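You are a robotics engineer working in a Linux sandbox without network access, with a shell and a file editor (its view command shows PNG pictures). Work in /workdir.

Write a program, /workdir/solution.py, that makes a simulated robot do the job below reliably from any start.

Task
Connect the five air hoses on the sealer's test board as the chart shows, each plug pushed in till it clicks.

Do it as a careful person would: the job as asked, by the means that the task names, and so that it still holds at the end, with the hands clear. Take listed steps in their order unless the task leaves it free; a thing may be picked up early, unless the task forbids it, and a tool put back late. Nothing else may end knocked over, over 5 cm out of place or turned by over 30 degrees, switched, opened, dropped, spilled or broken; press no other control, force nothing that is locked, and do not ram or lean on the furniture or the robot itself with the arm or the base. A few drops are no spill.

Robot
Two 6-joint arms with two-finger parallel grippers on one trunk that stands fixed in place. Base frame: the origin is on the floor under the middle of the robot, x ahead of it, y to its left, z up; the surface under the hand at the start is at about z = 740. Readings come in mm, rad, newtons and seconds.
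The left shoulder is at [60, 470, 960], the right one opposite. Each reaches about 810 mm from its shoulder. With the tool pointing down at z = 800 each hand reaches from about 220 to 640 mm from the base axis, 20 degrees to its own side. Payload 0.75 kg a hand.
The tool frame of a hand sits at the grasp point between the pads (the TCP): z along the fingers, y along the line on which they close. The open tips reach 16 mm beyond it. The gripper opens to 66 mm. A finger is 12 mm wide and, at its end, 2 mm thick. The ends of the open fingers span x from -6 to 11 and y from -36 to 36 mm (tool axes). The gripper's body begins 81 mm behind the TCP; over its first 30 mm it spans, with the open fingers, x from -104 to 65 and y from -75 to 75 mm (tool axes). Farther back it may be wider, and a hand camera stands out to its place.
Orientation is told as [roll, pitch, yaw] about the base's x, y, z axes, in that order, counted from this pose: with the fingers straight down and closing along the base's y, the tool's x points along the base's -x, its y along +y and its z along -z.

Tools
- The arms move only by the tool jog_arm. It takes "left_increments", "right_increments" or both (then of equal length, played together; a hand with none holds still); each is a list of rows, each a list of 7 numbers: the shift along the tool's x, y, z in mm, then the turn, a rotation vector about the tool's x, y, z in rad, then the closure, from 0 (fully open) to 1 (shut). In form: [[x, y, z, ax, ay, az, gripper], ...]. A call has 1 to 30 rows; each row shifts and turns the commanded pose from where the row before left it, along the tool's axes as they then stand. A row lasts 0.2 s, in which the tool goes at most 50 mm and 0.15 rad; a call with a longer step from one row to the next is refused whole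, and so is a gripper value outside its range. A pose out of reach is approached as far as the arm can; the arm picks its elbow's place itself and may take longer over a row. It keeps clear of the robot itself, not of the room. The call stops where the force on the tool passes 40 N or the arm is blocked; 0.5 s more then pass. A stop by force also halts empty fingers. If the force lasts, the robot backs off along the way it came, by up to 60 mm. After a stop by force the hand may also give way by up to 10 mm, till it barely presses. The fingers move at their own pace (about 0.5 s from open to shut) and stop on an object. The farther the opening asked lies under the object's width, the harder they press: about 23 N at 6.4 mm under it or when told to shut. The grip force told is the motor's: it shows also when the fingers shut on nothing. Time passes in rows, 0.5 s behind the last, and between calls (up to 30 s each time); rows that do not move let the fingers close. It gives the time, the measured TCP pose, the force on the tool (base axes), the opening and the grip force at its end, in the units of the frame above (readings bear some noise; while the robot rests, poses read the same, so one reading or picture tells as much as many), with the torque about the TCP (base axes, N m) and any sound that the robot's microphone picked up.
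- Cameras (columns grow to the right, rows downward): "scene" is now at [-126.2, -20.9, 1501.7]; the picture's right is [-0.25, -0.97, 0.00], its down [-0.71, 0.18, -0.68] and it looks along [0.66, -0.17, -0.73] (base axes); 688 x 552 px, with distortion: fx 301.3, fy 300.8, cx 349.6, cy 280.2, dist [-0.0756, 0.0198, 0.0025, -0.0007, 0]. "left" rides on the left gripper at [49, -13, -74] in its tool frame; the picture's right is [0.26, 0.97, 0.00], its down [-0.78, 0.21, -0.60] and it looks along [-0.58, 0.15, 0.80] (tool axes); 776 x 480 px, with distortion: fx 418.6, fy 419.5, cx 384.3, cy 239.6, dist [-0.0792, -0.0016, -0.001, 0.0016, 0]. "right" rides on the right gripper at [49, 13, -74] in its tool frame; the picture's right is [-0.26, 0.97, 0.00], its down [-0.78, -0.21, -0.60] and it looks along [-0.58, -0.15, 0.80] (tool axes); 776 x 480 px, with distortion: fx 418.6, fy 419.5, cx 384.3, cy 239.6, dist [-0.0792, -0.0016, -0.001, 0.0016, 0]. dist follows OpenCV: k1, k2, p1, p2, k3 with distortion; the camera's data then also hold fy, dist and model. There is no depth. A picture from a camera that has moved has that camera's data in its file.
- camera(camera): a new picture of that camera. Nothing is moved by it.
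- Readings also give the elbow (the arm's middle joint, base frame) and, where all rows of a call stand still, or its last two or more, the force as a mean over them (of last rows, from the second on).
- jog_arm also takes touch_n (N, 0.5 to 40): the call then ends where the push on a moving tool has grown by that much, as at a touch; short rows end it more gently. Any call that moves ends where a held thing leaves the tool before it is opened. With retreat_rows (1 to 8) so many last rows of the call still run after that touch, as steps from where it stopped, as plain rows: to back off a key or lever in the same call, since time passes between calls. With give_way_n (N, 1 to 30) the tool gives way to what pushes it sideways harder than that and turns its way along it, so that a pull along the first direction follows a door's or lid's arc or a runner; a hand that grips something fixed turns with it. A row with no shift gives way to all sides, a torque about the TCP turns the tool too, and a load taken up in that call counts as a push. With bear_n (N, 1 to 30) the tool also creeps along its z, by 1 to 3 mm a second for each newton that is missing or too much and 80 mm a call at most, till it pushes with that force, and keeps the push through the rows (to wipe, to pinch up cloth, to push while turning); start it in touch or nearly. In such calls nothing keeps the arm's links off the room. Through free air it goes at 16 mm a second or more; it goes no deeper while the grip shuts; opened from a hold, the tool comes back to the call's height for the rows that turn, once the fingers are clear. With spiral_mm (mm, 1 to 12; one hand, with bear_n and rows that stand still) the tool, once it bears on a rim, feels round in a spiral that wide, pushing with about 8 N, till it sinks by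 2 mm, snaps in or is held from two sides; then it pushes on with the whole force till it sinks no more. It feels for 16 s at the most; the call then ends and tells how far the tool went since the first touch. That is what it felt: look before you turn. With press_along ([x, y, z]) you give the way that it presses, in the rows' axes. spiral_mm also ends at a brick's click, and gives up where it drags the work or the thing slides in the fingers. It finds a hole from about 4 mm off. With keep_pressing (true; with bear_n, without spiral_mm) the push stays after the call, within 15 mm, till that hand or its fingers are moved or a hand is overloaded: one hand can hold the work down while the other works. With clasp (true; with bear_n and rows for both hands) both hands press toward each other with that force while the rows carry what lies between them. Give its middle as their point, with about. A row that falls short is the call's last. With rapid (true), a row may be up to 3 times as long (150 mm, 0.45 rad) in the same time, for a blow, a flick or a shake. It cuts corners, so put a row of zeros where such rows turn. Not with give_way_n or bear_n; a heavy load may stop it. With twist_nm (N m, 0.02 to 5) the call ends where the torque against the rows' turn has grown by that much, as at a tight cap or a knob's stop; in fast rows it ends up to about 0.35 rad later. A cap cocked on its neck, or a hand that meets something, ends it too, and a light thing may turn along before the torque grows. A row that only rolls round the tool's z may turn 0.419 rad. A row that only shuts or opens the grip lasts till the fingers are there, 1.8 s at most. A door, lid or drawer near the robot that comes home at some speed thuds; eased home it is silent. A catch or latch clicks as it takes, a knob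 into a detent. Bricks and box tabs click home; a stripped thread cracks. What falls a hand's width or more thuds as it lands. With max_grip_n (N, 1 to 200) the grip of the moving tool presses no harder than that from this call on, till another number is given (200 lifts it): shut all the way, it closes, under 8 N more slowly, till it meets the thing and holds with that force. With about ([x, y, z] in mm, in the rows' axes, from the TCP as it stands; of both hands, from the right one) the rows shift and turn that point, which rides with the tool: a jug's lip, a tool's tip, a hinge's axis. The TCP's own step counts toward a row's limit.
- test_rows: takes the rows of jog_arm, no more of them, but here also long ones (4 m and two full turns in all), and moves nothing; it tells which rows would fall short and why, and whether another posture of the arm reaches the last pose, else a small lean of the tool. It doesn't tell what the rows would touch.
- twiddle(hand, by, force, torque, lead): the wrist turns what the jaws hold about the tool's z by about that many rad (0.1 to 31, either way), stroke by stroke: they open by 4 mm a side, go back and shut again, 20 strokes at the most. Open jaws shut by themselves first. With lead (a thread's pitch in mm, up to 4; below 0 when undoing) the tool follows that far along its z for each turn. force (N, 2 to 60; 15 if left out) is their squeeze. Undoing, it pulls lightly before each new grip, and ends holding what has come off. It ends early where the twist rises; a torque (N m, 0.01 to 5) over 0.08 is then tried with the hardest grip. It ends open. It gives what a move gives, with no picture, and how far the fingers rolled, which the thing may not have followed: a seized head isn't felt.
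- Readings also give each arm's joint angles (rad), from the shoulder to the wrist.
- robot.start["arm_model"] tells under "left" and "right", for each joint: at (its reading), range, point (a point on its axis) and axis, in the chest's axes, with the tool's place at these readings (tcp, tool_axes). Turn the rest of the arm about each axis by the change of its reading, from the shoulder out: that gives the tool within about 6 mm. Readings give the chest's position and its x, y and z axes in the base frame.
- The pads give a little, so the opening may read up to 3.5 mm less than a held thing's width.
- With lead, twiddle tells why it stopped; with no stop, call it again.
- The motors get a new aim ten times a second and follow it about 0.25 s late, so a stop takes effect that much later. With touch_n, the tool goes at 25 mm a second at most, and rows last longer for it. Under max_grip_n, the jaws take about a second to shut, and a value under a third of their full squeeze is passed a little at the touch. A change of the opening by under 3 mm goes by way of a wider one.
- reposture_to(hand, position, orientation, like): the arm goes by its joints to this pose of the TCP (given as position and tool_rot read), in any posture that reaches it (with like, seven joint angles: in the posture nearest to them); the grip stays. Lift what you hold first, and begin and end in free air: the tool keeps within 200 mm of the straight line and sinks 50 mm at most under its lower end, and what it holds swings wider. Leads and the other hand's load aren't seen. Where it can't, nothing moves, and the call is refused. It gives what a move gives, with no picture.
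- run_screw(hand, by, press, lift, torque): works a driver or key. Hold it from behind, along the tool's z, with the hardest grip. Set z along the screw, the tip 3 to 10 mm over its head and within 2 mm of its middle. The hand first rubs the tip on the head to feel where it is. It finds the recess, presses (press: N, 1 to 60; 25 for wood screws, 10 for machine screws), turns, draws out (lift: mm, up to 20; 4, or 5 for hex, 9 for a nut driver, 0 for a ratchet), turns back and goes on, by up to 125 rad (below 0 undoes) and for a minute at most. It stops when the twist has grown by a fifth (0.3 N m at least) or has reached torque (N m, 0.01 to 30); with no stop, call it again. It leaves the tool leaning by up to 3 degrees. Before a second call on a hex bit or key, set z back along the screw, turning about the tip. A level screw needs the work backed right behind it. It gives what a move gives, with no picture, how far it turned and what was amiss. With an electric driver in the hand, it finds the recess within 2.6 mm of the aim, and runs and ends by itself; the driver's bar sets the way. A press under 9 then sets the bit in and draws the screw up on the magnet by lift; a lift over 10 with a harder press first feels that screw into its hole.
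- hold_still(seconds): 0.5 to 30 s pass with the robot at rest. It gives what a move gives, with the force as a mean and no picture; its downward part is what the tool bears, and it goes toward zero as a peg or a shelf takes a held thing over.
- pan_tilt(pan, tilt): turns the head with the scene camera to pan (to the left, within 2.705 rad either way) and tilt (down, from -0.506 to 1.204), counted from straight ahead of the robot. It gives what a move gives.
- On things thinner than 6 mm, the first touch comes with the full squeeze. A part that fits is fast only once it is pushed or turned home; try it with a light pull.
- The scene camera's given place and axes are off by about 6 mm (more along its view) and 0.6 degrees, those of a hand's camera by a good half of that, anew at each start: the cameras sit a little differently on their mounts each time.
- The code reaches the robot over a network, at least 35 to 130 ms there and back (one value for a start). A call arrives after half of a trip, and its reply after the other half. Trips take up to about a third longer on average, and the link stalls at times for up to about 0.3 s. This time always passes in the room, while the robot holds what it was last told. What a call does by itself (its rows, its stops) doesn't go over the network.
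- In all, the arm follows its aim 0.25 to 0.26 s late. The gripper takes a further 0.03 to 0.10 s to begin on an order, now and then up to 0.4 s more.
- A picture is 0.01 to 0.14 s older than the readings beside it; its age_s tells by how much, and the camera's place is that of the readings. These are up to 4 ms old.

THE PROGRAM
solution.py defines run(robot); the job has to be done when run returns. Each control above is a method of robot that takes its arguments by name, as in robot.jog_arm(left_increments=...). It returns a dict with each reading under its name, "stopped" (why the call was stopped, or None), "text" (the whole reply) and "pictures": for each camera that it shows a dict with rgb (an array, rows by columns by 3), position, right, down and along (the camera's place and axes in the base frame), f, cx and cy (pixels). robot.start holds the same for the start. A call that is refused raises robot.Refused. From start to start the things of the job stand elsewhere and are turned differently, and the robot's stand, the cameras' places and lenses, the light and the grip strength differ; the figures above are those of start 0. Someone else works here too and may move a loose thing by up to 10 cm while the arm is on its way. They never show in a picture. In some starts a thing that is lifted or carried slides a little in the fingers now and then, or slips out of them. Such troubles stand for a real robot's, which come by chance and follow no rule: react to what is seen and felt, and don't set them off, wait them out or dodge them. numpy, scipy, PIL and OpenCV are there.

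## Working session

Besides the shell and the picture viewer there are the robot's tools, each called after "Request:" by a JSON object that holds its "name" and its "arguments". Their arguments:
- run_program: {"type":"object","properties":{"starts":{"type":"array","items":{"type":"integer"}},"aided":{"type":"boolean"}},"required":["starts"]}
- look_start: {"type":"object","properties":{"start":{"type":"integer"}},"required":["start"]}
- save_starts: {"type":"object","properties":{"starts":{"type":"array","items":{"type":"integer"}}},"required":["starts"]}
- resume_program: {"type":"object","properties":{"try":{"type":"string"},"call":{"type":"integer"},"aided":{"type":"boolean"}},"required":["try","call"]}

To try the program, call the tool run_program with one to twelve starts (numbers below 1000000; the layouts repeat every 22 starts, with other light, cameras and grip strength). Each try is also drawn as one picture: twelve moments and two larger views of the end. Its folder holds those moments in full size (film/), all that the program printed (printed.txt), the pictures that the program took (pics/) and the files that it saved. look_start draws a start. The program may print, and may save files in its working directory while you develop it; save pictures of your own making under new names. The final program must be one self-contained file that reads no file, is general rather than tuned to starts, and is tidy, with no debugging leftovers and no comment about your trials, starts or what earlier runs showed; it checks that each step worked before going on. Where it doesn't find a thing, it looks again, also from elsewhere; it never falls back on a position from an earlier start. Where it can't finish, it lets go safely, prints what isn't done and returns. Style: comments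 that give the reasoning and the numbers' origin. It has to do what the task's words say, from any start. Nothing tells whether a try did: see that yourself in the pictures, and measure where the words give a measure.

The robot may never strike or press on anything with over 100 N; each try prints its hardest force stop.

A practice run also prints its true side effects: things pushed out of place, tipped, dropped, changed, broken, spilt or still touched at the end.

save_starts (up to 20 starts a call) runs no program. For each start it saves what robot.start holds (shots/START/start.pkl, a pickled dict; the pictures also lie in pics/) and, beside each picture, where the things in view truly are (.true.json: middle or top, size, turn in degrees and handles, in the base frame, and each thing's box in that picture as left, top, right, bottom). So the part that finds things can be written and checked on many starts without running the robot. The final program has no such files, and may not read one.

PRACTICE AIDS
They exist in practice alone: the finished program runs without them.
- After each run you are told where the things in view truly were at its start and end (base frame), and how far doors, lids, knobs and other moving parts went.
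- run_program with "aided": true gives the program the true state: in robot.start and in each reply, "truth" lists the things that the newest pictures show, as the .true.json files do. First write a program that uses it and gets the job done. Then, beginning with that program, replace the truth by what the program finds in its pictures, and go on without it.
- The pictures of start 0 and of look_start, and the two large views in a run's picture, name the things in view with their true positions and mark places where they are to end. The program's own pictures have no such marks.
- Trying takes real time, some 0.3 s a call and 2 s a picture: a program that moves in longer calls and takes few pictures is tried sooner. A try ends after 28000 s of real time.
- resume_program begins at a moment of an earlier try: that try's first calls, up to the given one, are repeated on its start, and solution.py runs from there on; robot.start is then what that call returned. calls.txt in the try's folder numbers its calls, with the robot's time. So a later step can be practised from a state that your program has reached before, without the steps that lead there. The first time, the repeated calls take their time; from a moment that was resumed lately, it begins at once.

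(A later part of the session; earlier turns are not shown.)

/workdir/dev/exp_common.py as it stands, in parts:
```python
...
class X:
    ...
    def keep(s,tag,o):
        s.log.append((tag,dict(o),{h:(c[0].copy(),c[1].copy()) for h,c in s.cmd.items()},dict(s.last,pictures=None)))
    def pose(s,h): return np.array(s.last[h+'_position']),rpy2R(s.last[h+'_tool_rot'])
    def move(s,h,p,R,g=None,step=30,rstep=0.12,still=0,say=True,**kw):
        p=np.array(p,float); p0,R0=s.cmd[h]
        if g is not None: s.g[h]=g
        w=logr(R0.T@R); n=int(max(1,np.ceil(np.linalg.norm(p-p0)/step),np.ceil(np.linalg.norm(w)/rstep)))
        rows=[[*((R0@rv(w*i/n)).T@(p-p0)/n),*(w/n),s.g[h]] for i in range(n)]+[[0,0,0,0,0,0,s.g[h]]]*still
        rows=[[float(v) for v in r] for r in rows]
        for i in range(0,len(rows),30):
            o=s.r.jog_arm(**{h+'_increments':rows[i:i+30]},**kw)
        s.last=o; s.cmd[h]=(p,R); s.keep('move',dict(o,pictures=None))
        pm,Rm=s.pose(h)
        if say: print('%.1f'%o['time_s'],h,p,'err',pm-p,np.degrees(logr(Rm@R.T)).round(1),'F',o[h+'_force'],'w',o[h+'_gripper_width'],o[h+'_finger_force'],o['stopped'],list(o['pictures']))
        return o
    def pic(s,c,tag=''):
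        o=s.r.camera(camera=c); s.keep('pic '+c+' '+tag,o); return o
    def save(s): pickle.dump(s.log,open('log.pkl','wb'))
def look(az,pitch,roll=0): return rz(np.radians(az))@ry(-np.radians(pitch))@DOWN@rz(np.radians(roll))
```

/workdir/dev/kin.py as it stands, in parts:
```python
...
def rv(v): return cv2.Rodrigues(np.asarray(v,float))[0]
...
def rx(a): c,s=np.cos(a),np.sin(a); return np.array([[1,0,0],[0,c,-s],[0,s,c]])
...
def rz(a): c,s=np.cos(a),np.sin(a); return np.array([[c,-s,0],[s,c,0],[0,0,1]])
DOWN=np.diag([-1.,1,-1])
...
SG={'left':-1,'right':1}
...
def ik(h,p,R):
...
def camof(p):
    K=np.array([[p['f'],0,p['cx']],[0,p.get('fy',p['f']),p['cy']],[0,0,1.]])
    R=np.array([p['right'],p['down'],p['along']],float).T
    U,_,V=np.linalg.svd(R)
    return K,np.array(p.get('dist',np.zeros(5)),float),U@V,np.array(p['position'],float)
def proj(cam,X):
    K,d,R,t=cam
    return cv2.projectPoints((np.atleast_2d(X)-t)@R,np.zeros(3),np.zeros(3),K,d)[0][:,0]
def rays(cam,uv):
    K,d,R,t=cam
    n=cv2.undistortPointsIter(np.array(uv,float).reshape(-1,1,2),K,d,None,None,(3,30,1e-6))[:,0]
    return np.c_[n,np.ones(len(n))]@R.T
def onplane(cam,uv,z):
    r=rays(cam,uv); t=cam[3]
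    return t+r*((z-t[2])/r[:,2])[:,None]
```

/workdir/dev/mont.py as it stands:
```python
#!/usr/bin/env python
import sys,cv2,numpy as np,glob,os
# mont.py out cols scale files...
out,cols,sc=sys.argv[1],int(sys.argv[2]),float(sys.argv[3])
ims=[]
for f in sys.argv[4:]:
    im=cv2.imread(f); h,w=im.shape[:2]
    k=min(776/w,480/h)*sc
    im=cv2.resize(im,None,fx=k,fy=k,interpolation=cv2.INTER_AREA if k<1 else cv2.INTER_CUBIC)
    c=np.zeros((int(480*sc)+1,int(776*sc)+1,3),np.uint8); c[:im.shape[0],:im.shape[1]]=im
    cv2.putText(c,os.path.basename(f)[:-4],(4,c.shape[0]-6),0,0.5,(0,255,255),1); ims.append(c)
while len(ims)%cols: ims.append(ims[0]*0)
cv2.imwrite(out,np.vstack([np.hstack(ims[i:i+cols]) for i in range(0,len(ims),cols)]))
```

View /workdir/tmp/a.png

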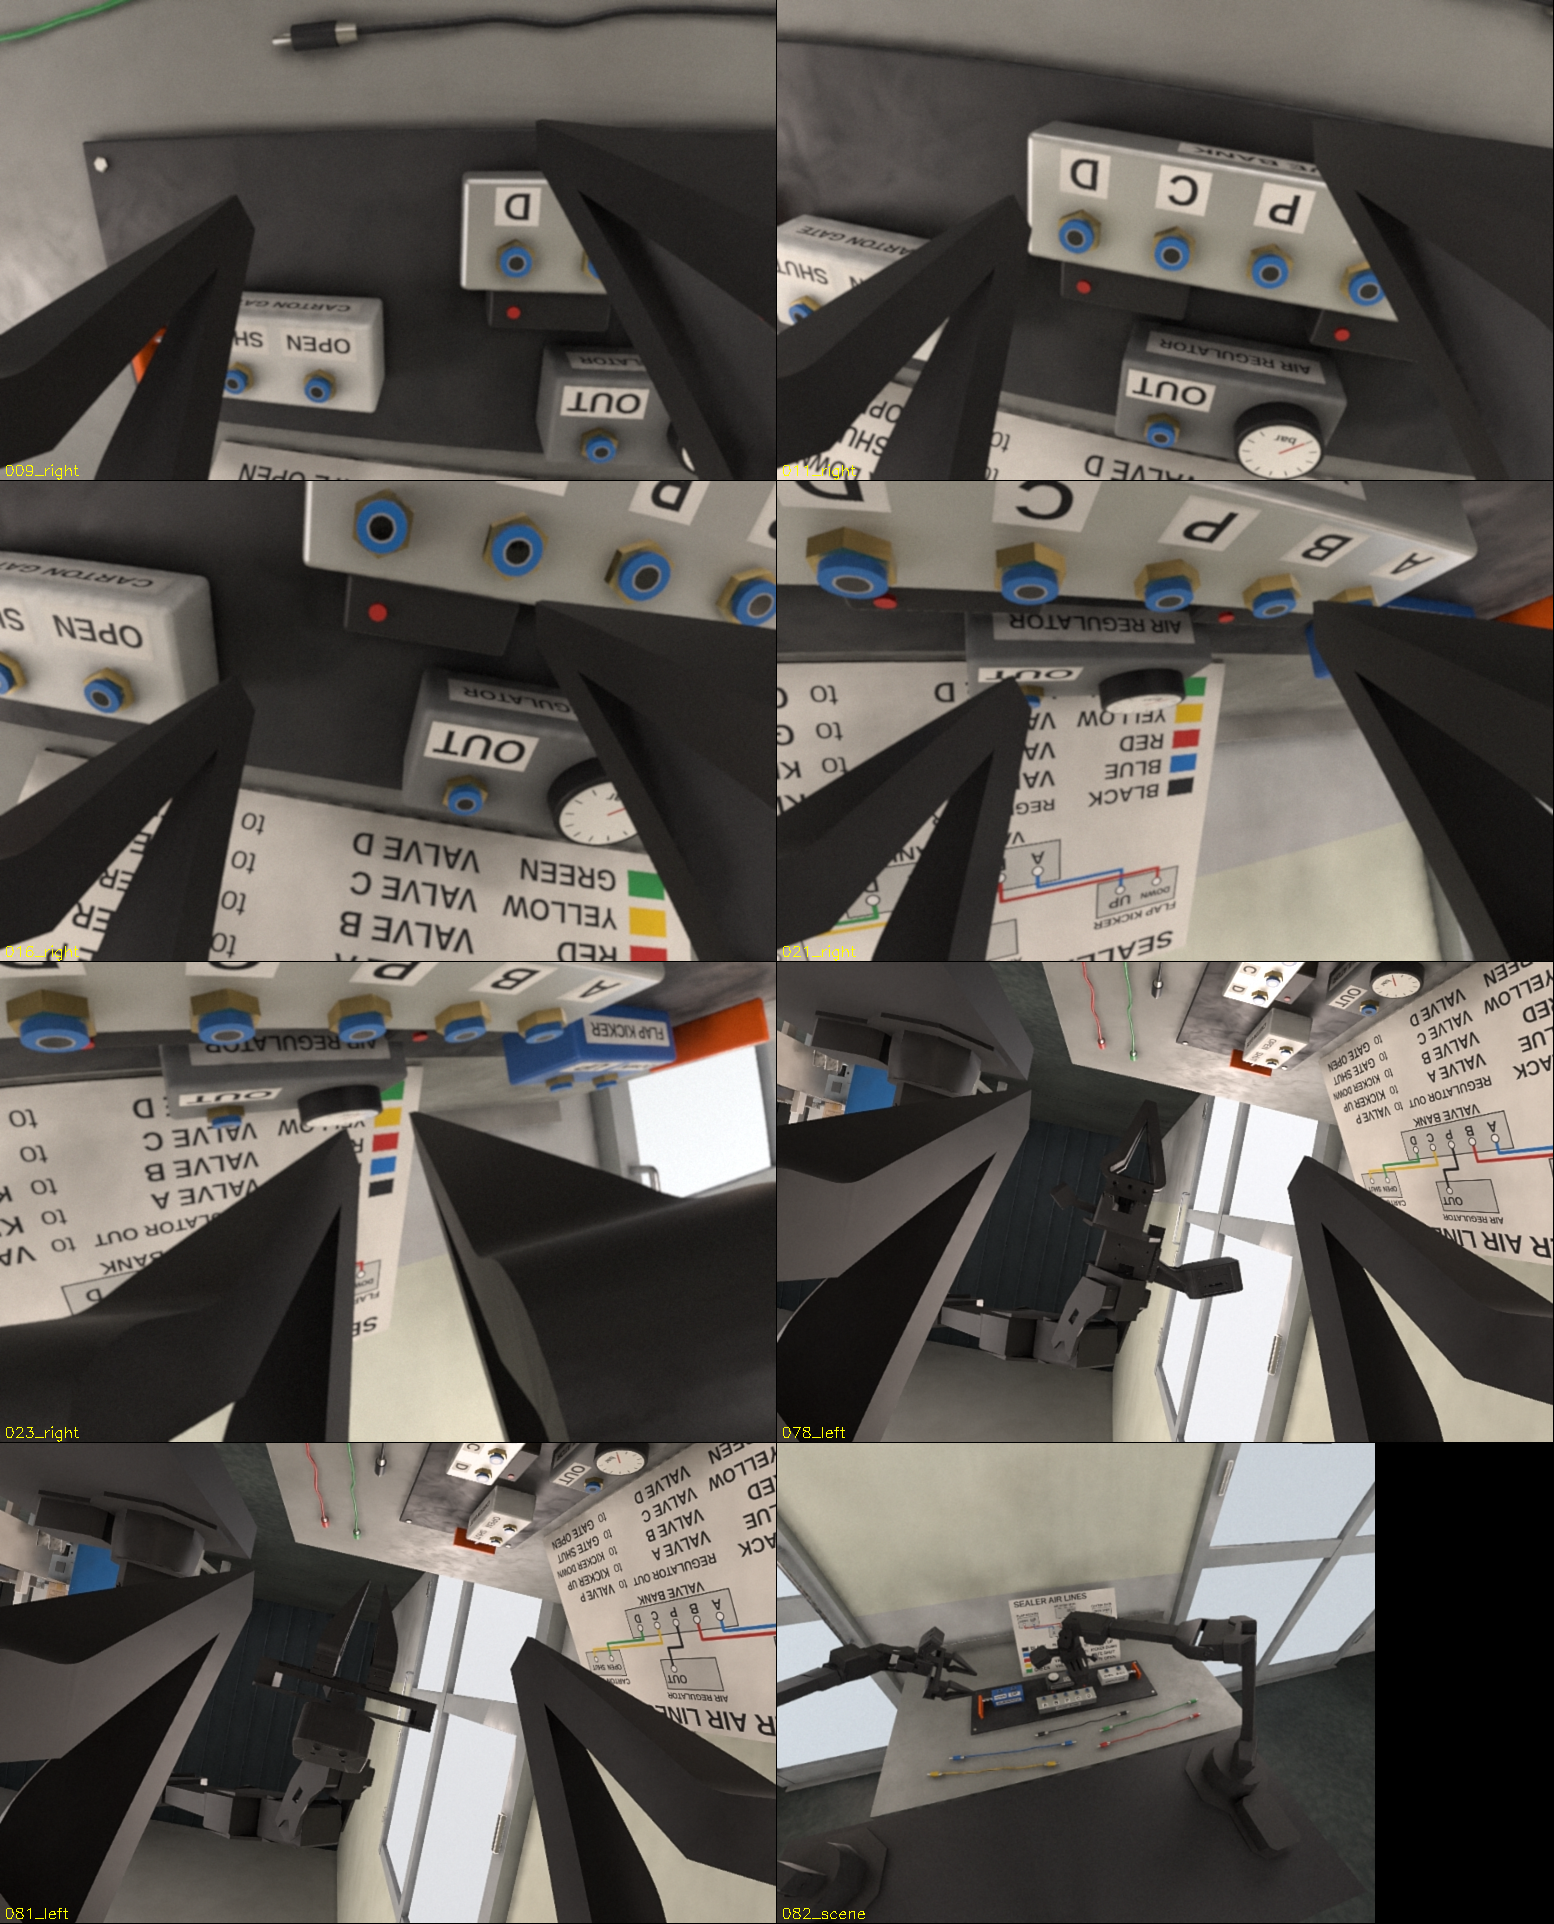

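```bash
cd /workdir/dev; cat > t1.py <<'EOF'
from kin import *
import pickle,json
np.set_printoptions(precision=1,suppress=True,linewidth=150)
L=pickle.load(open('../runs/004_start0/log.pkl','rb'))
P=[(t,o,c,l) for t,o,c,l in L if t.startswith('pic left')]
outs=[]
for (t,o,c,l),tip in zip(P[1:3],[(1148-777,1100-962),(378,1582-1443)]):
    cam=camof(o['pictures']['left']); p=np.array(l['right_position'])
    # turn the camera so that the tips match
    r=rays(cam,[tip])[0]; r/=np.linalg.norm(r); w=p+[0,0,-16]-cam[3]; w/=np.linalg.norm(w)
    cam=(cam[0],cam[1],rv(np.cross(r,w))@cam[2],cam[3])
    xs=np.arange(-130,130,0.33); zs=np.arange(260,-30,-0.33)
    X,Z=np.meshgrid(xs,zs); pts=np.c_[X.ravel(),X.ravel()*0,Z.ravel()]+p
    uv=proj(cam,pts).reshape(*X.shape,2).astype(np.float32)
    im=cv2.remap(o['pictures']['left']['rgb'],uv[...,0],uv[...,1],cv2.INTER_CUBIC)[...,::-1]
    im=(255*(im/255)**0.6).astype(np.uint8).copy()
    for v in range(-120,121,20):
        cv2.line(im,(int((v+130)/.33),0),(int((v+130)/.33),2000),(0,160,0),1);cv2.putText(im,str(v),(int((v+130)/.33),12),0,.4,(0,0,255))
    for v in range(-20,260,20):
        cv2.line(im,(0,int((260-v)/.33)),(2000,int((260-v)/.33)),(0,160,0),1);cv2.putText(im,str(v),(0,int((260-v)/.33)),0,.4,(0,0,255))
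    outs.append(im)
cv2.imwrite('../tmp/a.png',np.hstack(outs))
print(P[0][1]['truth'][:3] if isinstance(P[0][1]['truth'],list) else P[0][1]['truth'], P[0][1]['taken'])
print([ (x['name']) for x in L[10][1]['truth']] if 'truth' in L[10][1] else None, L[10][0])
EOF
python t1.py
```

```text
[{'name': 'black air hose', 'centre': [381.0, -165.0, 744.0], 'corners': [[376.0, -38.0, 747.0], [385.0, -292.0, 747.0], [385.0, -292.0, 747.0], [376.0, -38.0, 747.0]], 'top_z': 747.0}, {'name': 'black hose plug', 'centre': [376.0, -17.0, 747.0], 'size': [14.0, 14.0, 46.0], 'yaw': 117.0, 'tilt': 90, 'foot_top_z': [740.0, 754.0]}, {'name': 'black hose plug', 'centre': [386.0, -313.0, 747.0], 'size': [14.0, 14.0, 46.0], 'yaw': 102.0, 'tilt': 90, 'foot_top_z': [740.0, 754.0]}] 
['black air hose', 'black hose plug', 'black hose plug', 'blue air hose', 'blue hose plug', 'blue hose plug', 'red air hose', 'red hose plug', 'red hose plug', 'yellow air hose', 'yellow hose plug', 'yellow hose plug', 'green air hose', 'green hose plug', 'green hose plug', 'air line chart'] pic right 
```

View /workdir/tmp/a.png

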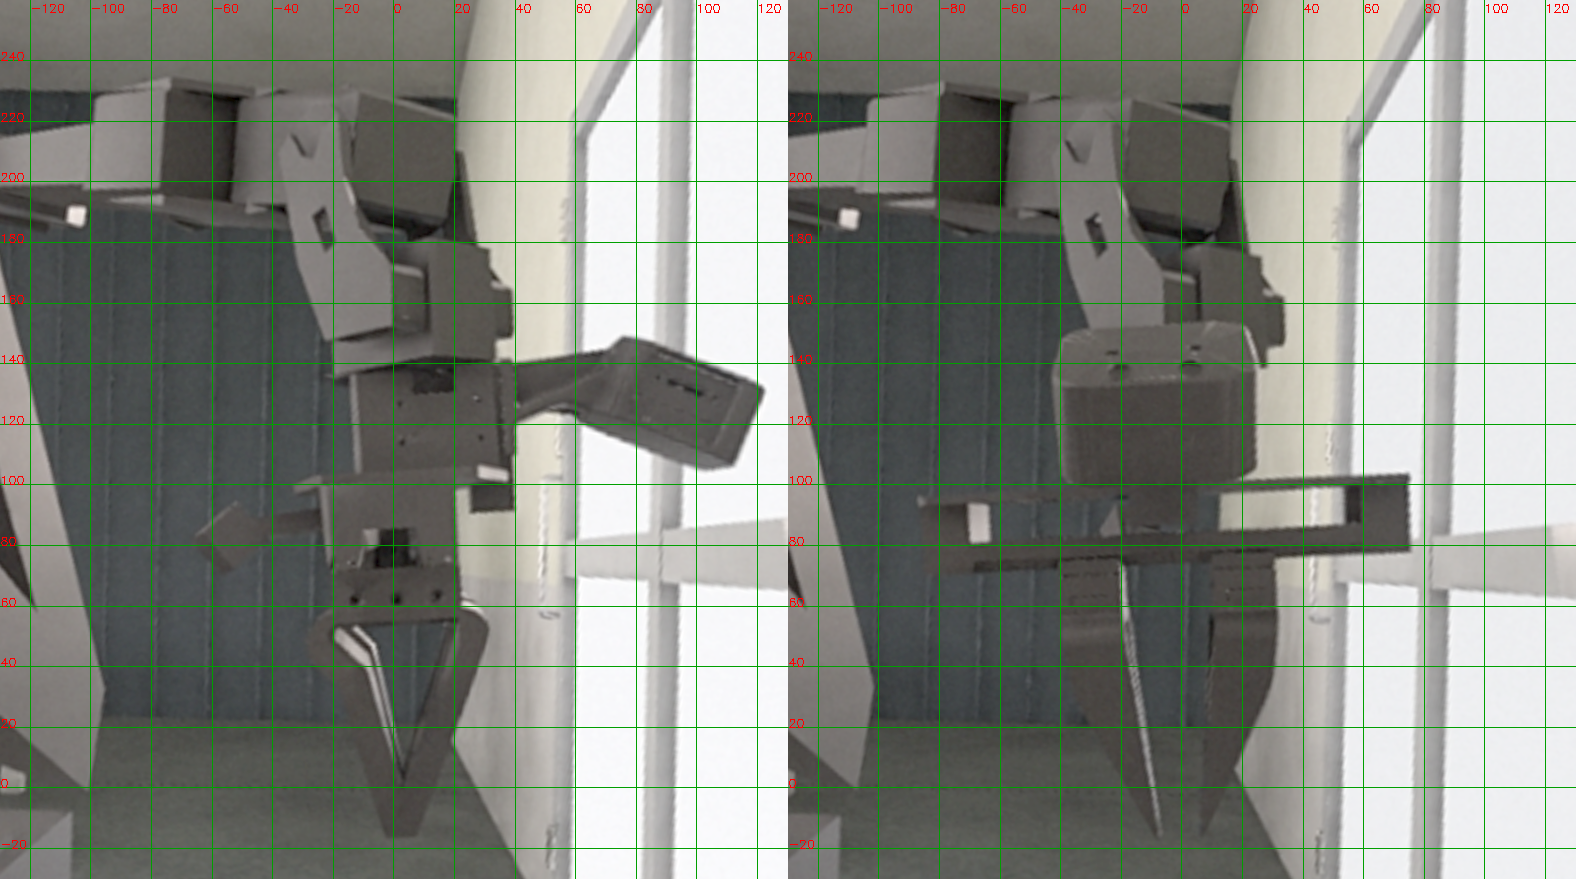

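```bash
cd /workdir/dev; cat > t2.py <<'EOF'
from kin import *
import pickle,json
np.set_printoptions(precision=1,suppress=True,linewidth=150)
L=pickle.load(open('../runs/004_start0/log.pkl','rb'))
o=[o for t,o,c,l in L if t.startswith('pic scene')][0]
cam=camof(o['pictures']['scene'])
ys=np.arange(180,-520,-0.4); xs=np.arange(700,400,-0.4)
Y,X=np.meshgrid(ys,xs); outs=[]
for z in (748,790):
    pts=np.c_[X.ravel(),Y.ravel(),X.ravel()*0+z]
    uv=proj(cam,pts).reshape(*X.shape,2).astype(np.float32)
    im=cv2.remap(o['pictures']['scene']['rgb'],uv[...,0],uv[...,1],cv2.INTER_CUBIC)[...,::-1]
    im=(255*(im/255)**0.7).astype(np.uint8).copy()
    for v in range(-500,181,50):
        cv2.line(im,(int((180-v)/.4),0),(int((180-v)/.4),2000),(0,160,0),1);cv2.putText(im,str(v),(int((180-v)/.4),12),0,.4,(0,0,255))
    for v in range(400,700,50):
        cv2.line(im,(0,int((700-v)/.4)),(2000,int((700-v)/.4)),(0,160,0),1);cv2.putText(im,str(v),(0,int((700-v)/.4)),0,.4,(0,0,255))
    outs.append(im)
cv2.imwrite('../tmp/a.png',np.vstack(outs))
EOF
python t2.py; cd ../runs/004_start0/pics; /workdir/dev/mont.py /workdir/tmp/b.png 2 1 007_right.png 014_right.png 086_left.png 088_left.png 090_left.png 092_left.png
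```

```text
(no output)
```

View /workdir/tmp/a.png

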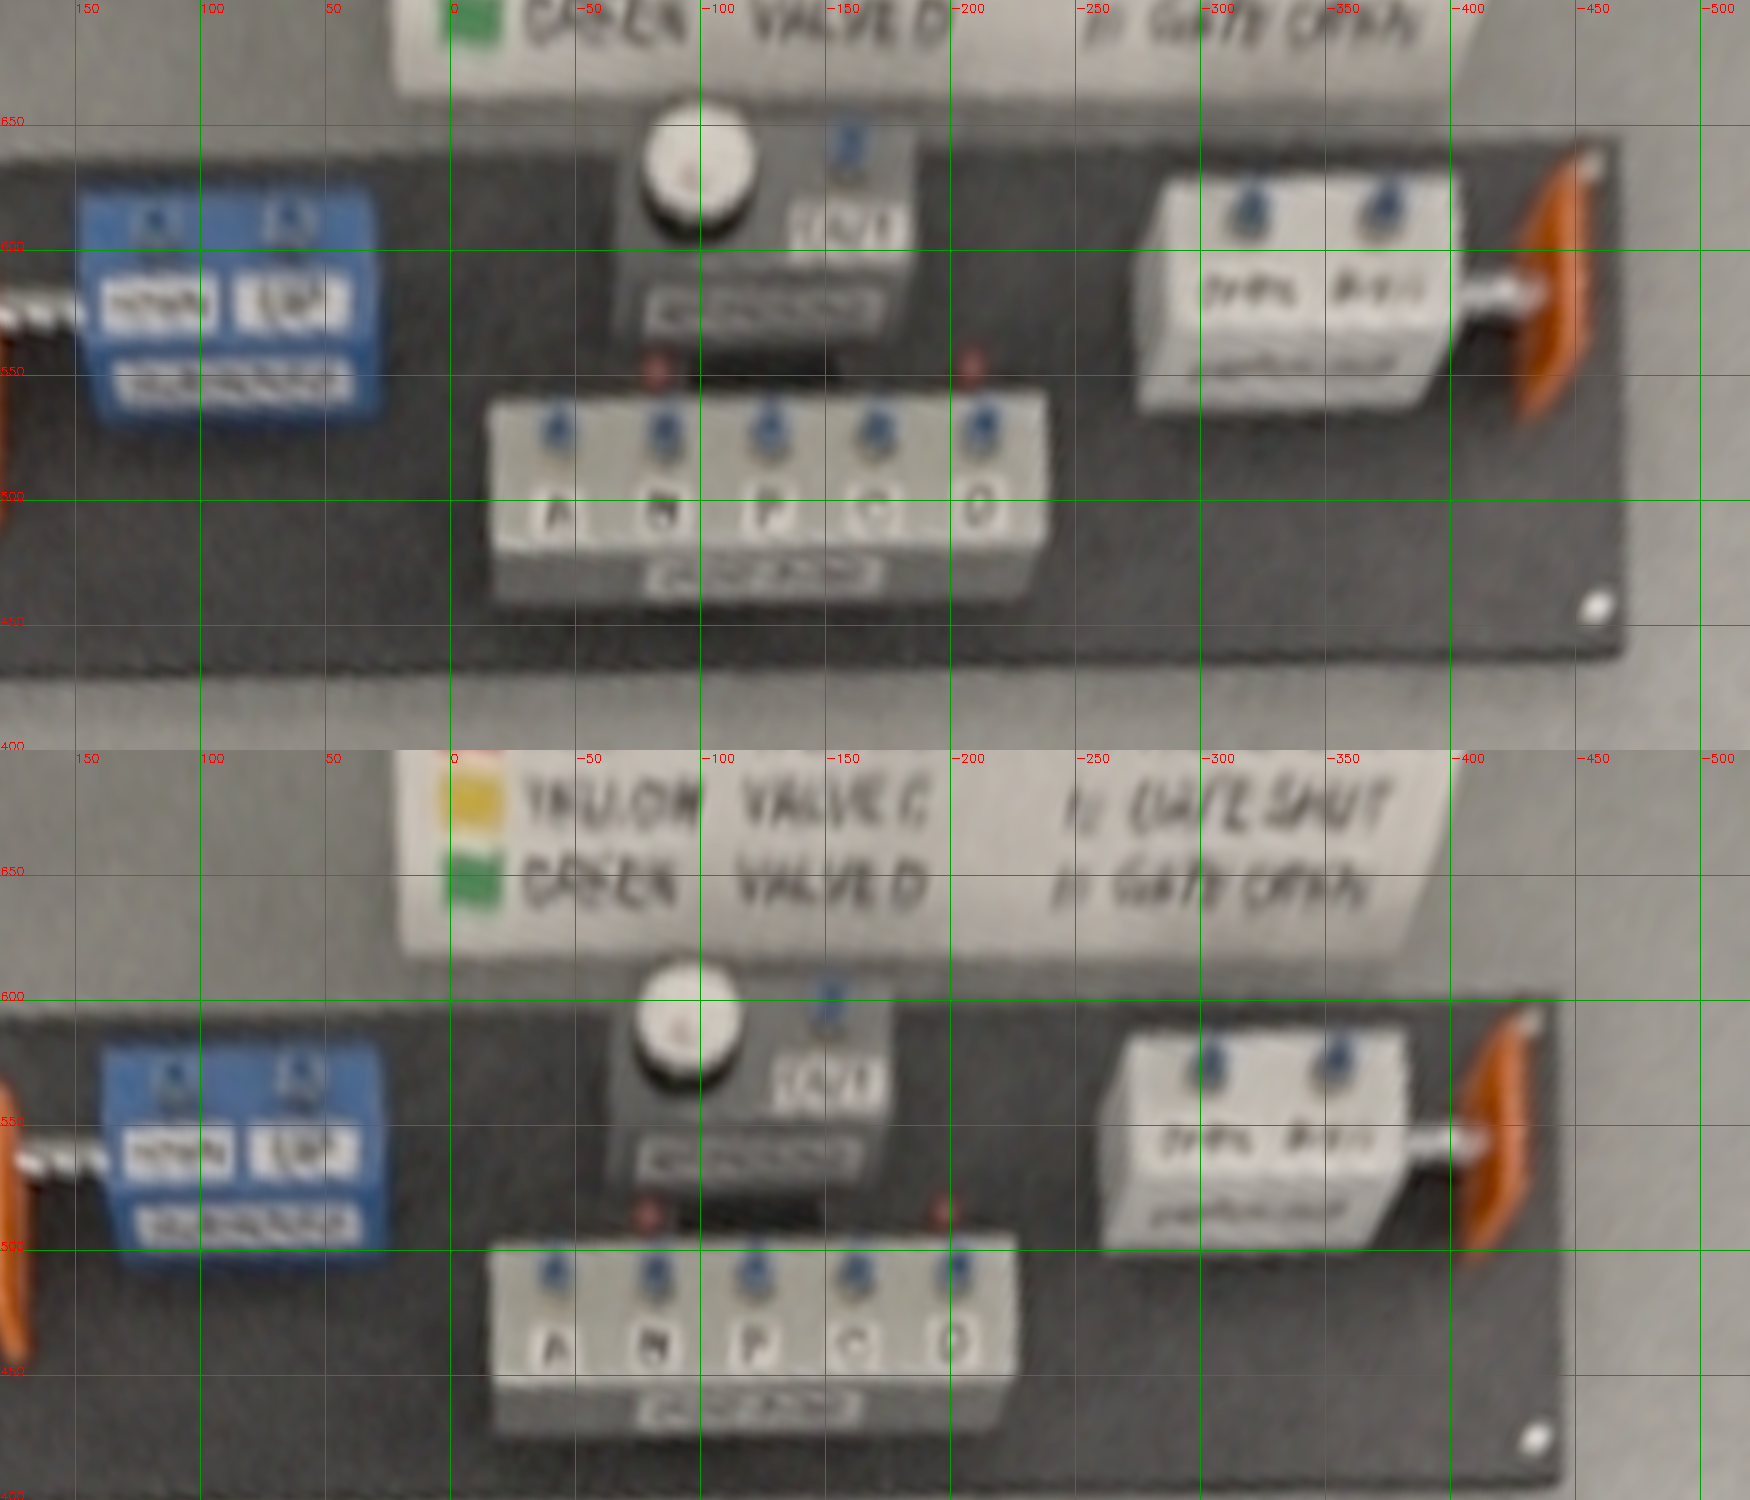

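View /workdir/tmp/b.png

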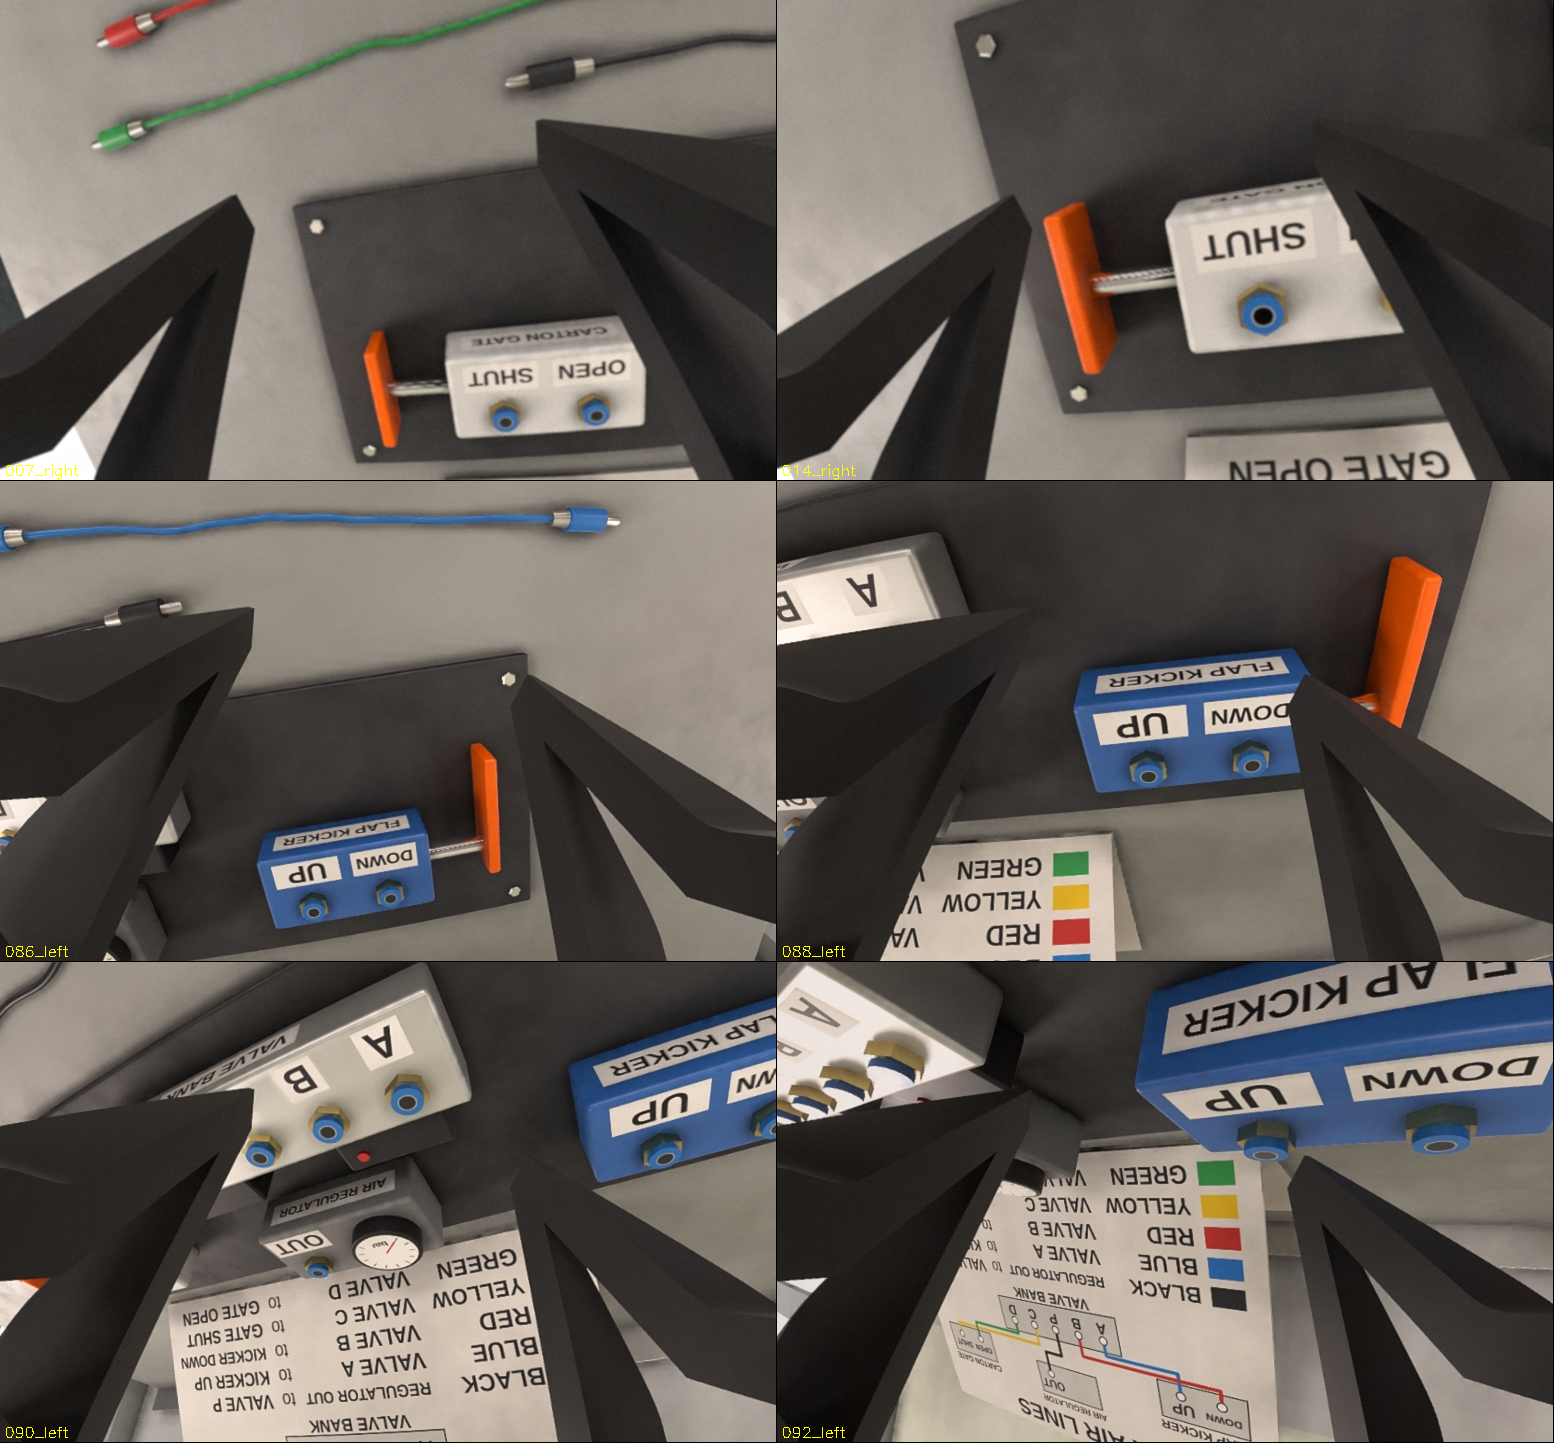

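```bash
cd /workdir/dev; cat > t3.py <<'EOF'
from kin import *
import pickle,json
from scipy.optimize import least_squares
np.set_printoptions(precision=1,suppress=True,linewidth=150)
obs={
'007_right':dict(bFR=(317,226),bBR=(370,450),SHUT=(505,421),OPEN=(596,415),cFR=(293,206),cBR=(358,463),p1=(127,31),p2=(119,136),p3=(549,73),gFR=(449,366),gBR=(458,438),gBL=(644,424),q1=(364,350),q2=(376,349),q3=(385,447),q4=(396,446)),
'014_right':dict(bFR=(209,46),bBR=(301,393),SHUT=(486,316),cFR=(178,22),cBR=(288,413),gFR=(390,219),gBR=(414,353),q1=(268,218),q2=(295,212),q3=(309,374),q4=(327,372)),
'009_right':dict(bFR=(100,164),cFR=(84,141),D=(516,263),lr=(513,313),OPEN=(317,389),SHUT=(233,382),OUT=(601,452),p3=(314,35),vFR=(461,181),vBR=(463,289),gBL=(378,412)),
'011_right':dict(D=(298,237),C=(395,256),P=(493,274),B=(591,291),OUT=(383,436),lr=(306,287),ll=(565,335),gauge=(502,451),vFR=(252,138),vBR=(253,254)),
'016_right':dict(D=(381,46),C=(517,70),P=(646,95),B=(760,122),lr=(377,131),OPEN=(101,214),OUT=(464,322),vBR=(306,83)),
'021_right':dict(D=(76,104),C=(252,110),P=(392,118),B=(497,127),lr=(108,122),ll=(449,136)),
'023_right':dict(D=(54,78),C=(226,73),P=(363,71),B=(464,71),A=(543,71),OUT=(226,162),UP=(561,124),DOWN=(605,123)),
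'086_left':dict(bFL=(508,198),bBL=(514,410),cFL=(527,174),cBL=(530,418),UP=(313,430),DOWN=(390,416),p4=(586,39),p5=(143,131),kFR=(258,386),kBR=(277,448),r1=(484,278),r2=(496,276),r3=(490,392),r4=(500,390)),
'000_left':dict(bFL=(486,207),bBL=(436,317),cFL=(502,194),cBL=(441,323),UP=(323,293),DOWN=(369,300),p4=(575,137),p5=(287,91),p6=(653,113),r1=(450,240),r2=(458,241),r3=(427,305),r4=(434,306),A=(232,220)),
'088_left':dict(UP=(371,296),DOWN=(475,285),kFR=(297,228),kBR=(319,312),r1=(639,100),r2=(664,98)),
'090_left':dict(A=(407,139),B=(328,169),P=(260,196),OUT=(317,311),ll=(363,195),UP=(665,196),gauge=(388,288),kFR=(583,136),kBR=(600,220)),
'092_left':dict(UP=(488,193),DOWN=(663,183),kFR=(361,125),kBR=(431,191))}
fix=dict(p1=[307,-560,747],p2=[368,-587,747],p3=[386,-313,747],p4=[357,256,747],p5=[376,-17,747],p6=[316,321,747])
cams={k:camof(json.load(open(f'../runs/004_start0/pics/{k}.json'))) for k in obs}
names=sorted({n for o in obs.values() for n in o}-set(fix))
X0=np.array([np.median([onplane(cams[k],[o[n]],750 if n[0] in 'bc' else 785)[0] for k,o in obs.items() if n in o],0) for n in names])
def unpack(x):
    X=dict(zip(names,x[:3*len(names)].reshape(-1,3))); X.update(fix); c=x[3*len(names):].reshape(-1,6)
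    return X,c,{k:(cams[k][0],cams[k][1],rv(ci[:3])@cams[k][2],cams[k][3]+ci[3:]) for k,ci in zip(obs,c)}
def res(x):
    X,c,C=unpack(x); r=[(proj(C[k],np.array([X[n] for n in o],float))-list(o.values())).ravel() for k,o in obs.items()]
    lv=[X['bFR'][2]-X[k][2] for k in ('bBR','bFL','bBL')]+[X['A'][2]-X['D'][2]]
    return np.concatenate(r+[(c/[.07,.07,.07,10,10,10]).ravel(),lv])
s=least_squares(res,np.r_[X0.ravel(),np.zeros(6*len(obs))],x_scale='jac')
s=least_squares(res,s.x,x_scale='jac',loss='soft_l1')
X,c,C=unpack(s.x); print(np.std(s.fun))
o=np.mean([X[k] for k in ('bFR','bBR','bFL','bBL')],0); v=X['bFL']+X['bBL']-X['bFR']-X['bBR']; yaw=np.arctan2(-v[0],v[1]); o[2]=740; print(o,np.degrees(yaw))
for n in names: print(n,rz(-yaw)@(X[n]-o),end='; ')
print()
for k,ci in zip(obs,c): print(k,np.degrees(ci[:3]),ci[3:],'in cam',np.degrees(cams[k][2].T@ci[:3]))
pickle.dump(({k:(v[0],v[1],rz(-yaw)@v[2],rz(-yaw)@(v[3]-o)) for k,v in C.items()},o,yaw),open('ba0.pkl','wb'))
EOF
python t3.py
```

```text
0.7036026016185927
[ 534.9 -130.2  740. ] -0.15901403784519366
A [-38.1  79.1  46.7]; B [-37.5  39.9  47.2]; C [-37.3 -40.6  47.1]; D [-37.4 -81.   47. ]; DOWN [ 37.4 228.9  48.6]; OPEN [  36.4 -181.    50.2]; OUT [ 63.5 -31.2  48.2]; P [-37.4   0.   47.1]; SHUT [  36.6 -231.1   50.1]; UP [ 37.2 178.8  49.1]; bBL [ 87.1 329.4  14.7]; bBR [  84.9 -327.9   14.7]; bFL [-87.1 327.2  14.8]; bFR [ -84.9 -328.6   14.7]; cBL [140.  361.7 -24.5]; cBR [  98.7 -340.3   11.9]; cFL [-97.3 347.3  -1. ]; cFR [ -99.5 -342.4   11.4]; gBL [  56.4 -150.1   38. ]; gBR [  51.4 -260.3   44.6]; gFR [  -4.3 -258.2   52.8]; gauge [53.5 27.  51.7]; kBR [ 53.3 150.   41.9]; kFR [  3.7 148.7  35.5]; ll [-8.3 41.4 36.3]; lr [ -7.6 -79.2  35.7]; q1 [  -9.9 -309.2   37.6]; q2 [ -10.1 -298.3   36.9]; q3 [  58.3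 -307.4   41.8]; q4 [  59.6 -300.4   39.4]; r1 [-27.8 312.2   2.4]; r2 [-31.8 318.2  11.3]; r3 [ 38.7 299.5  43.2]; r4 [ 31.6 303.9  51. ]; vBR [ -21.1 -104.3   38.7]; vFR [ -73.5 -106.1   37.6]; 
007_right [-3.7 -2.2  3.1] [ -2.4  -1.5 -13.8] in cam [-3.3 -2.4 -3.4]
014_right [-3.1 -1.7  2.6] [ -3.6   0.4 -11.4] in cam [-2.6 -2.1 -2.9]
009_right [-4.2 -2.3  1.9] [  0.9   5.4 -15.8] in cam [-2.7 -3.6 -2.5]
011_right [-3.5 -1.2  2.4] [ 5.   4.8 -9.4] in cam [-1.  -2.5 -3.5]
016_right [-3.2 -0.4  2.9] [ 9.1  3.8 -9.9] in cam [-0.2 -1.1 -4.2]
021_right [-2.1  1.2  4.6] [-3.4 12.9 -2.4] in cam [ 2.6  3.8 -2.2]
023_right [-2.7  2.5  5.2] [-3.1 13.6  0.2] in cam [ 4.4  4.4 -1.2]
086_left [ 2.9 -1.5 -1.2] [-4.1 -3.6 -3.4] in cam [-1.3  2.5  2. ]
000_left [ 2.  -1.5 -1.1] [ 0.6  0.7 -1.2] in cam [-2.   0.6  1.8]
088_left [ 1.  -2.4 -1.3] [ -0.7   3.3 -11.3] in cam [-2.3  0.2  1.8]
090_left [ 2.7  0.6 -0.9] [ 7.4  0.3 -0.3] in cam [1.7 0.8 2.2]
092_left [ 2.6 -4.1 -2.1] [ -0.7  -2.6 -13.5] in cam [-1.9 -1.6  4.7]
```

```bash
cd /workdir; cat > dev/exp2.py <<'EOF'
def run(robot):
    x=X(robot); t0=time.time(); rng=np.random.default_rng(1)
    home={'left':[330,380,1000],'right':[330,-520,1000]}
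    try:
        for h in SG: x.move(h,home[h],look(0,-25),say=False); x.pic(h,'home')
        x.pic('scene')
        for h in ('right','left'):
            for g in (0.5,0.8): x.move(h,home[h],look(0,-25),g,say=False); x.pic(h,'home')
            cp=np.array([49,13*SG[h],-74.]); ca=np.array([-.58,-.15*SG[h],.8]); n=0; ps=[]
            while n<20:
                tgt=np.array([520,rng.uniform(-340,-80) if h=='right' else rng.uniform(-140,90),780])
                R=look(rng.uniform(-70,70)+20*SG[h],rng.uniform(-35,50))@rx(rng.uniform(-.3,.3))
                d=rng.uniform(170,300); v=R@(ca+[.25,0,.1]); v/=np.linalg.norm(v); p=tgt-v*d-R@cp
                q=ik(h,p,R)
                if not q or p[2]<835 or (p+R@[-104,0,-120])[0]>640 or (p+R@[0,0,-200])[0]>600 or q[0][3]<.6 or abs(q[0][4])>1.8 or abs(q[0][6])>2.4 or not .3<q[0][5]<2.0: continue
                n+=1; ps.append((q[0][6],p,R))
            for _,p,R in sorted(ps,key=lambda a:a[0]):
                x.move(h,p+[0,0,30],R,0,say=False); x.move(h,p,R,0); x.pic(h,'board')
            if h=='right':
                x.move(h,[470,-170,900],look(0,0),say=False)
                x.move(h,[498,-170,815],look(0,-33)); x.pic(h,'socket')
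                x.move(h,[400,-250,900],look(0,0),say=False)
                for z in (850,800,775):
                    x.move(h,[283,-204,z],look(-90,-33)); x.pic(h,'plug')
                x.move(h,[283,-204,900],look(-90,-33),say=False)
            x.move(h,home[h],look(0,-25),say=False)
    finally:
        x.save(); print('real',time.time()-t0)
EOF
cat dev/kin.py dev/exp_common.py dev/exp2.py > solution.py; sed -i 's/if say: print/if say and o["stopped"]: print/' solution.py
```

```text
(no output)
```

Request:
{"name": "run_program", "arguments": {"starts": [0,22]}}

```text
start 0: the program ran to its end; ended at 130 s after 146 calls; force stops 0; side effects: none; picture: runs/005_start0/film.png
truly, at the start (base frame, mm): black air hose middle [381.0, -165.0, 744.0]; black hose plug middle [376.0, -17.0, 747.0], turned 117.0 degrees; black hose plug middle [386.0, -313.0, 747.0], turned 102.0 degrees; blue air hose middle [338.0, 79.0, 743.0]; blue hose plug middle [357.0, 256.0, 747.0], turned 94.0 degrees; blue hose plug middle [319.0, -98.0, 747.0], turned 117.0 degrees; red air hose middle [295.0, -382.0, 743.0]; red hose plug middle [283.0, -204.0, 747.0], turned 112.0 degrees; red hose plug middle [307.0, -560.0, 747.0], turned 114.0 degrees; yellow air hose middle [288.0, 145.0, 743.0]; yellow hose plug middle [316.0, 321.0, 747.0], turned 105.0 degrees; yellow hose plug middle [260.0, -31.0, 747.0], turned 92.0 degrees; green air hose middle [354.0, -409.0, 743.0]; green hose plug middle [339.0, -232.0, 747.0], turned 109.0 degrees; green hose plug middle [368.0, -587.0, 747.0], turned 112.0 degrees; air line chart middle [760.0, -200.0, 873.0], turned -91.0 degrees
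truly, at the end (base frame, mm): black air hose middle [381.0, -165.0, 744.0]; black hose plug middle [376.0, -17.0, 747.0], turned 117.0 degrees; black hose plug middle [386.0, -313.0, 747.0], turned 102.0 degrees; blue air hose middle [338.0, 79.0, 743.0]; blue hose plug middle [357.0, 256.0, 747.0], turned 94.0 degrees; blue hose plug middle [319.0, -98.0, 747.0], turned 117.0 degrees; red air hose middle [295.0, -382.0, 743.0]; red hose plug middle [283.0, -204.0, 747.0], turned 112.0 degrees; red hose plug middle [307.0, -560.0, 747.0], turned 114.0 degrees; yellow air hose middle [288.0, 145.0, 743.0]; yellow hose plug middle [316.0, 321.0, 747.0], turned 105.0 degrees; yellow hose plug middle [260.0, -31.0, 747.0], turned 92.0 degrees; green air hose middle [354.0, -409.0, 743.0]; green hose plug middle [339.0, -232.0, 747.0], turned 109.0 degrees; green hose plug middle [368.0, -587.0, 747.0], turned 112.0 degrees
real 165.42371129989624

start 22: the program ran to its end; ended at 140 s after 146 calls; force stops 0; side effects: none; picture: runs/005_start22/film.png
truly, at the start (base frame, mm): black air hose middle [381.0, -165.0, 744.0]; black hose plug middle [376.0, -17.0, 747.0], turned 117.0 degrees; black hose plug middle [386.0, -313.0, 747.0], turned 102.0 degrees; blue air hose middle [338.0, 79.0, 743.0]; blue hose plug middle [357.0, 256.0, 747.0], turned 94.0 degrees; blue hose plug middle [319.0, -98.0, 747.0], turned 117.0 degrees; red air hose middle [295.0, -382.0, 743.0]; red hose plug middle [283.0, -204.0, 747.0], turned 112.0 degrees; red hose plug middle [307.0, -560.0, 747.0], turned 114.0 degrees; yellow air hose middle [288.0, 145.0, 743.0]; yellow hose plug middle [316.0, 321.0, 747.0], turned 105.0 degrees; yellow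 hose plug middle [260.0, -31.0, 747.0], turned 92.0 degrees; green air hose middle [354.0, -409.0, 743.0]; green hose plug middle [339.0, -232.0, 747.0], turned 109.0 degrees; green hose plug middle [368.0, -587.0, 747.0], turned 112.0 degrees
truly, at the end (base frame, mm): black air hose middle [381.0, -165.0, 744.0]; black hose plug middle [376.0, -17.0, 747.0], turned 117.0 degrees; black hose plug middle [386.0, -313.0, 747.0], turned 102.0 degrees; blue air hose middle [338.0, 79.0, 743.0]; blue hose plug middle [357.0, 256.0, 747.0], turned 94.0 degrees; blue hose plug middle [319.0, -98.0, 747.0], turned 117.0 degrees; red air hose middle [295.0, -382.0, 743.0]; red hose plug middle [283.0, -204.0, 747.0], turned 112.0 degrees; red hose plug middle [307.0, -560.0, 747.0], turned 114.0 degrees; yellow air hose middle [288.0, 145.0, 743.0]; yellow hose plug middle [316.0, 321.0, 747.0], turned 105.0 degrees; yellow hose plug middle [260.0, -31.0, 747.0], turned 92.0 degrees; green air hose middle [354.0, -409.0, 743.0]; green hose plug middle [339.0, -232.0, 747.0], turned 109.0 degrees; green hose plug middle [368.0, -587.0, 747.0], turned 112.0 degrees
real 170.65957975387573
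```

```bash
cd /workdir; ls runs; df -h . | tail -1
```

```text
002_start1
004_start0
005_start0
005_start22
/dev/vda        252G  1.7G   80G   3% /
```

```bash
cd /workdir/dev; cat > t4.py <<'EOF'
from kin import *
import pickle
outs=[]
for s in (0,22):
    L=pickle.load(open(f'../runs/005_start{s}/log.pkl','rb'))
    S=[o['pictures']['right']['rgb'][...,::-1] for t,o,c,l in L if 'socket' in t or 'plug' in t]
    outs.append(np.hstack([S[0],S[3]]))
cv2.imwrite('../tmp/a.png',np.vstack(outs))
EOF
python t4.py
```

```text
(no output)
```

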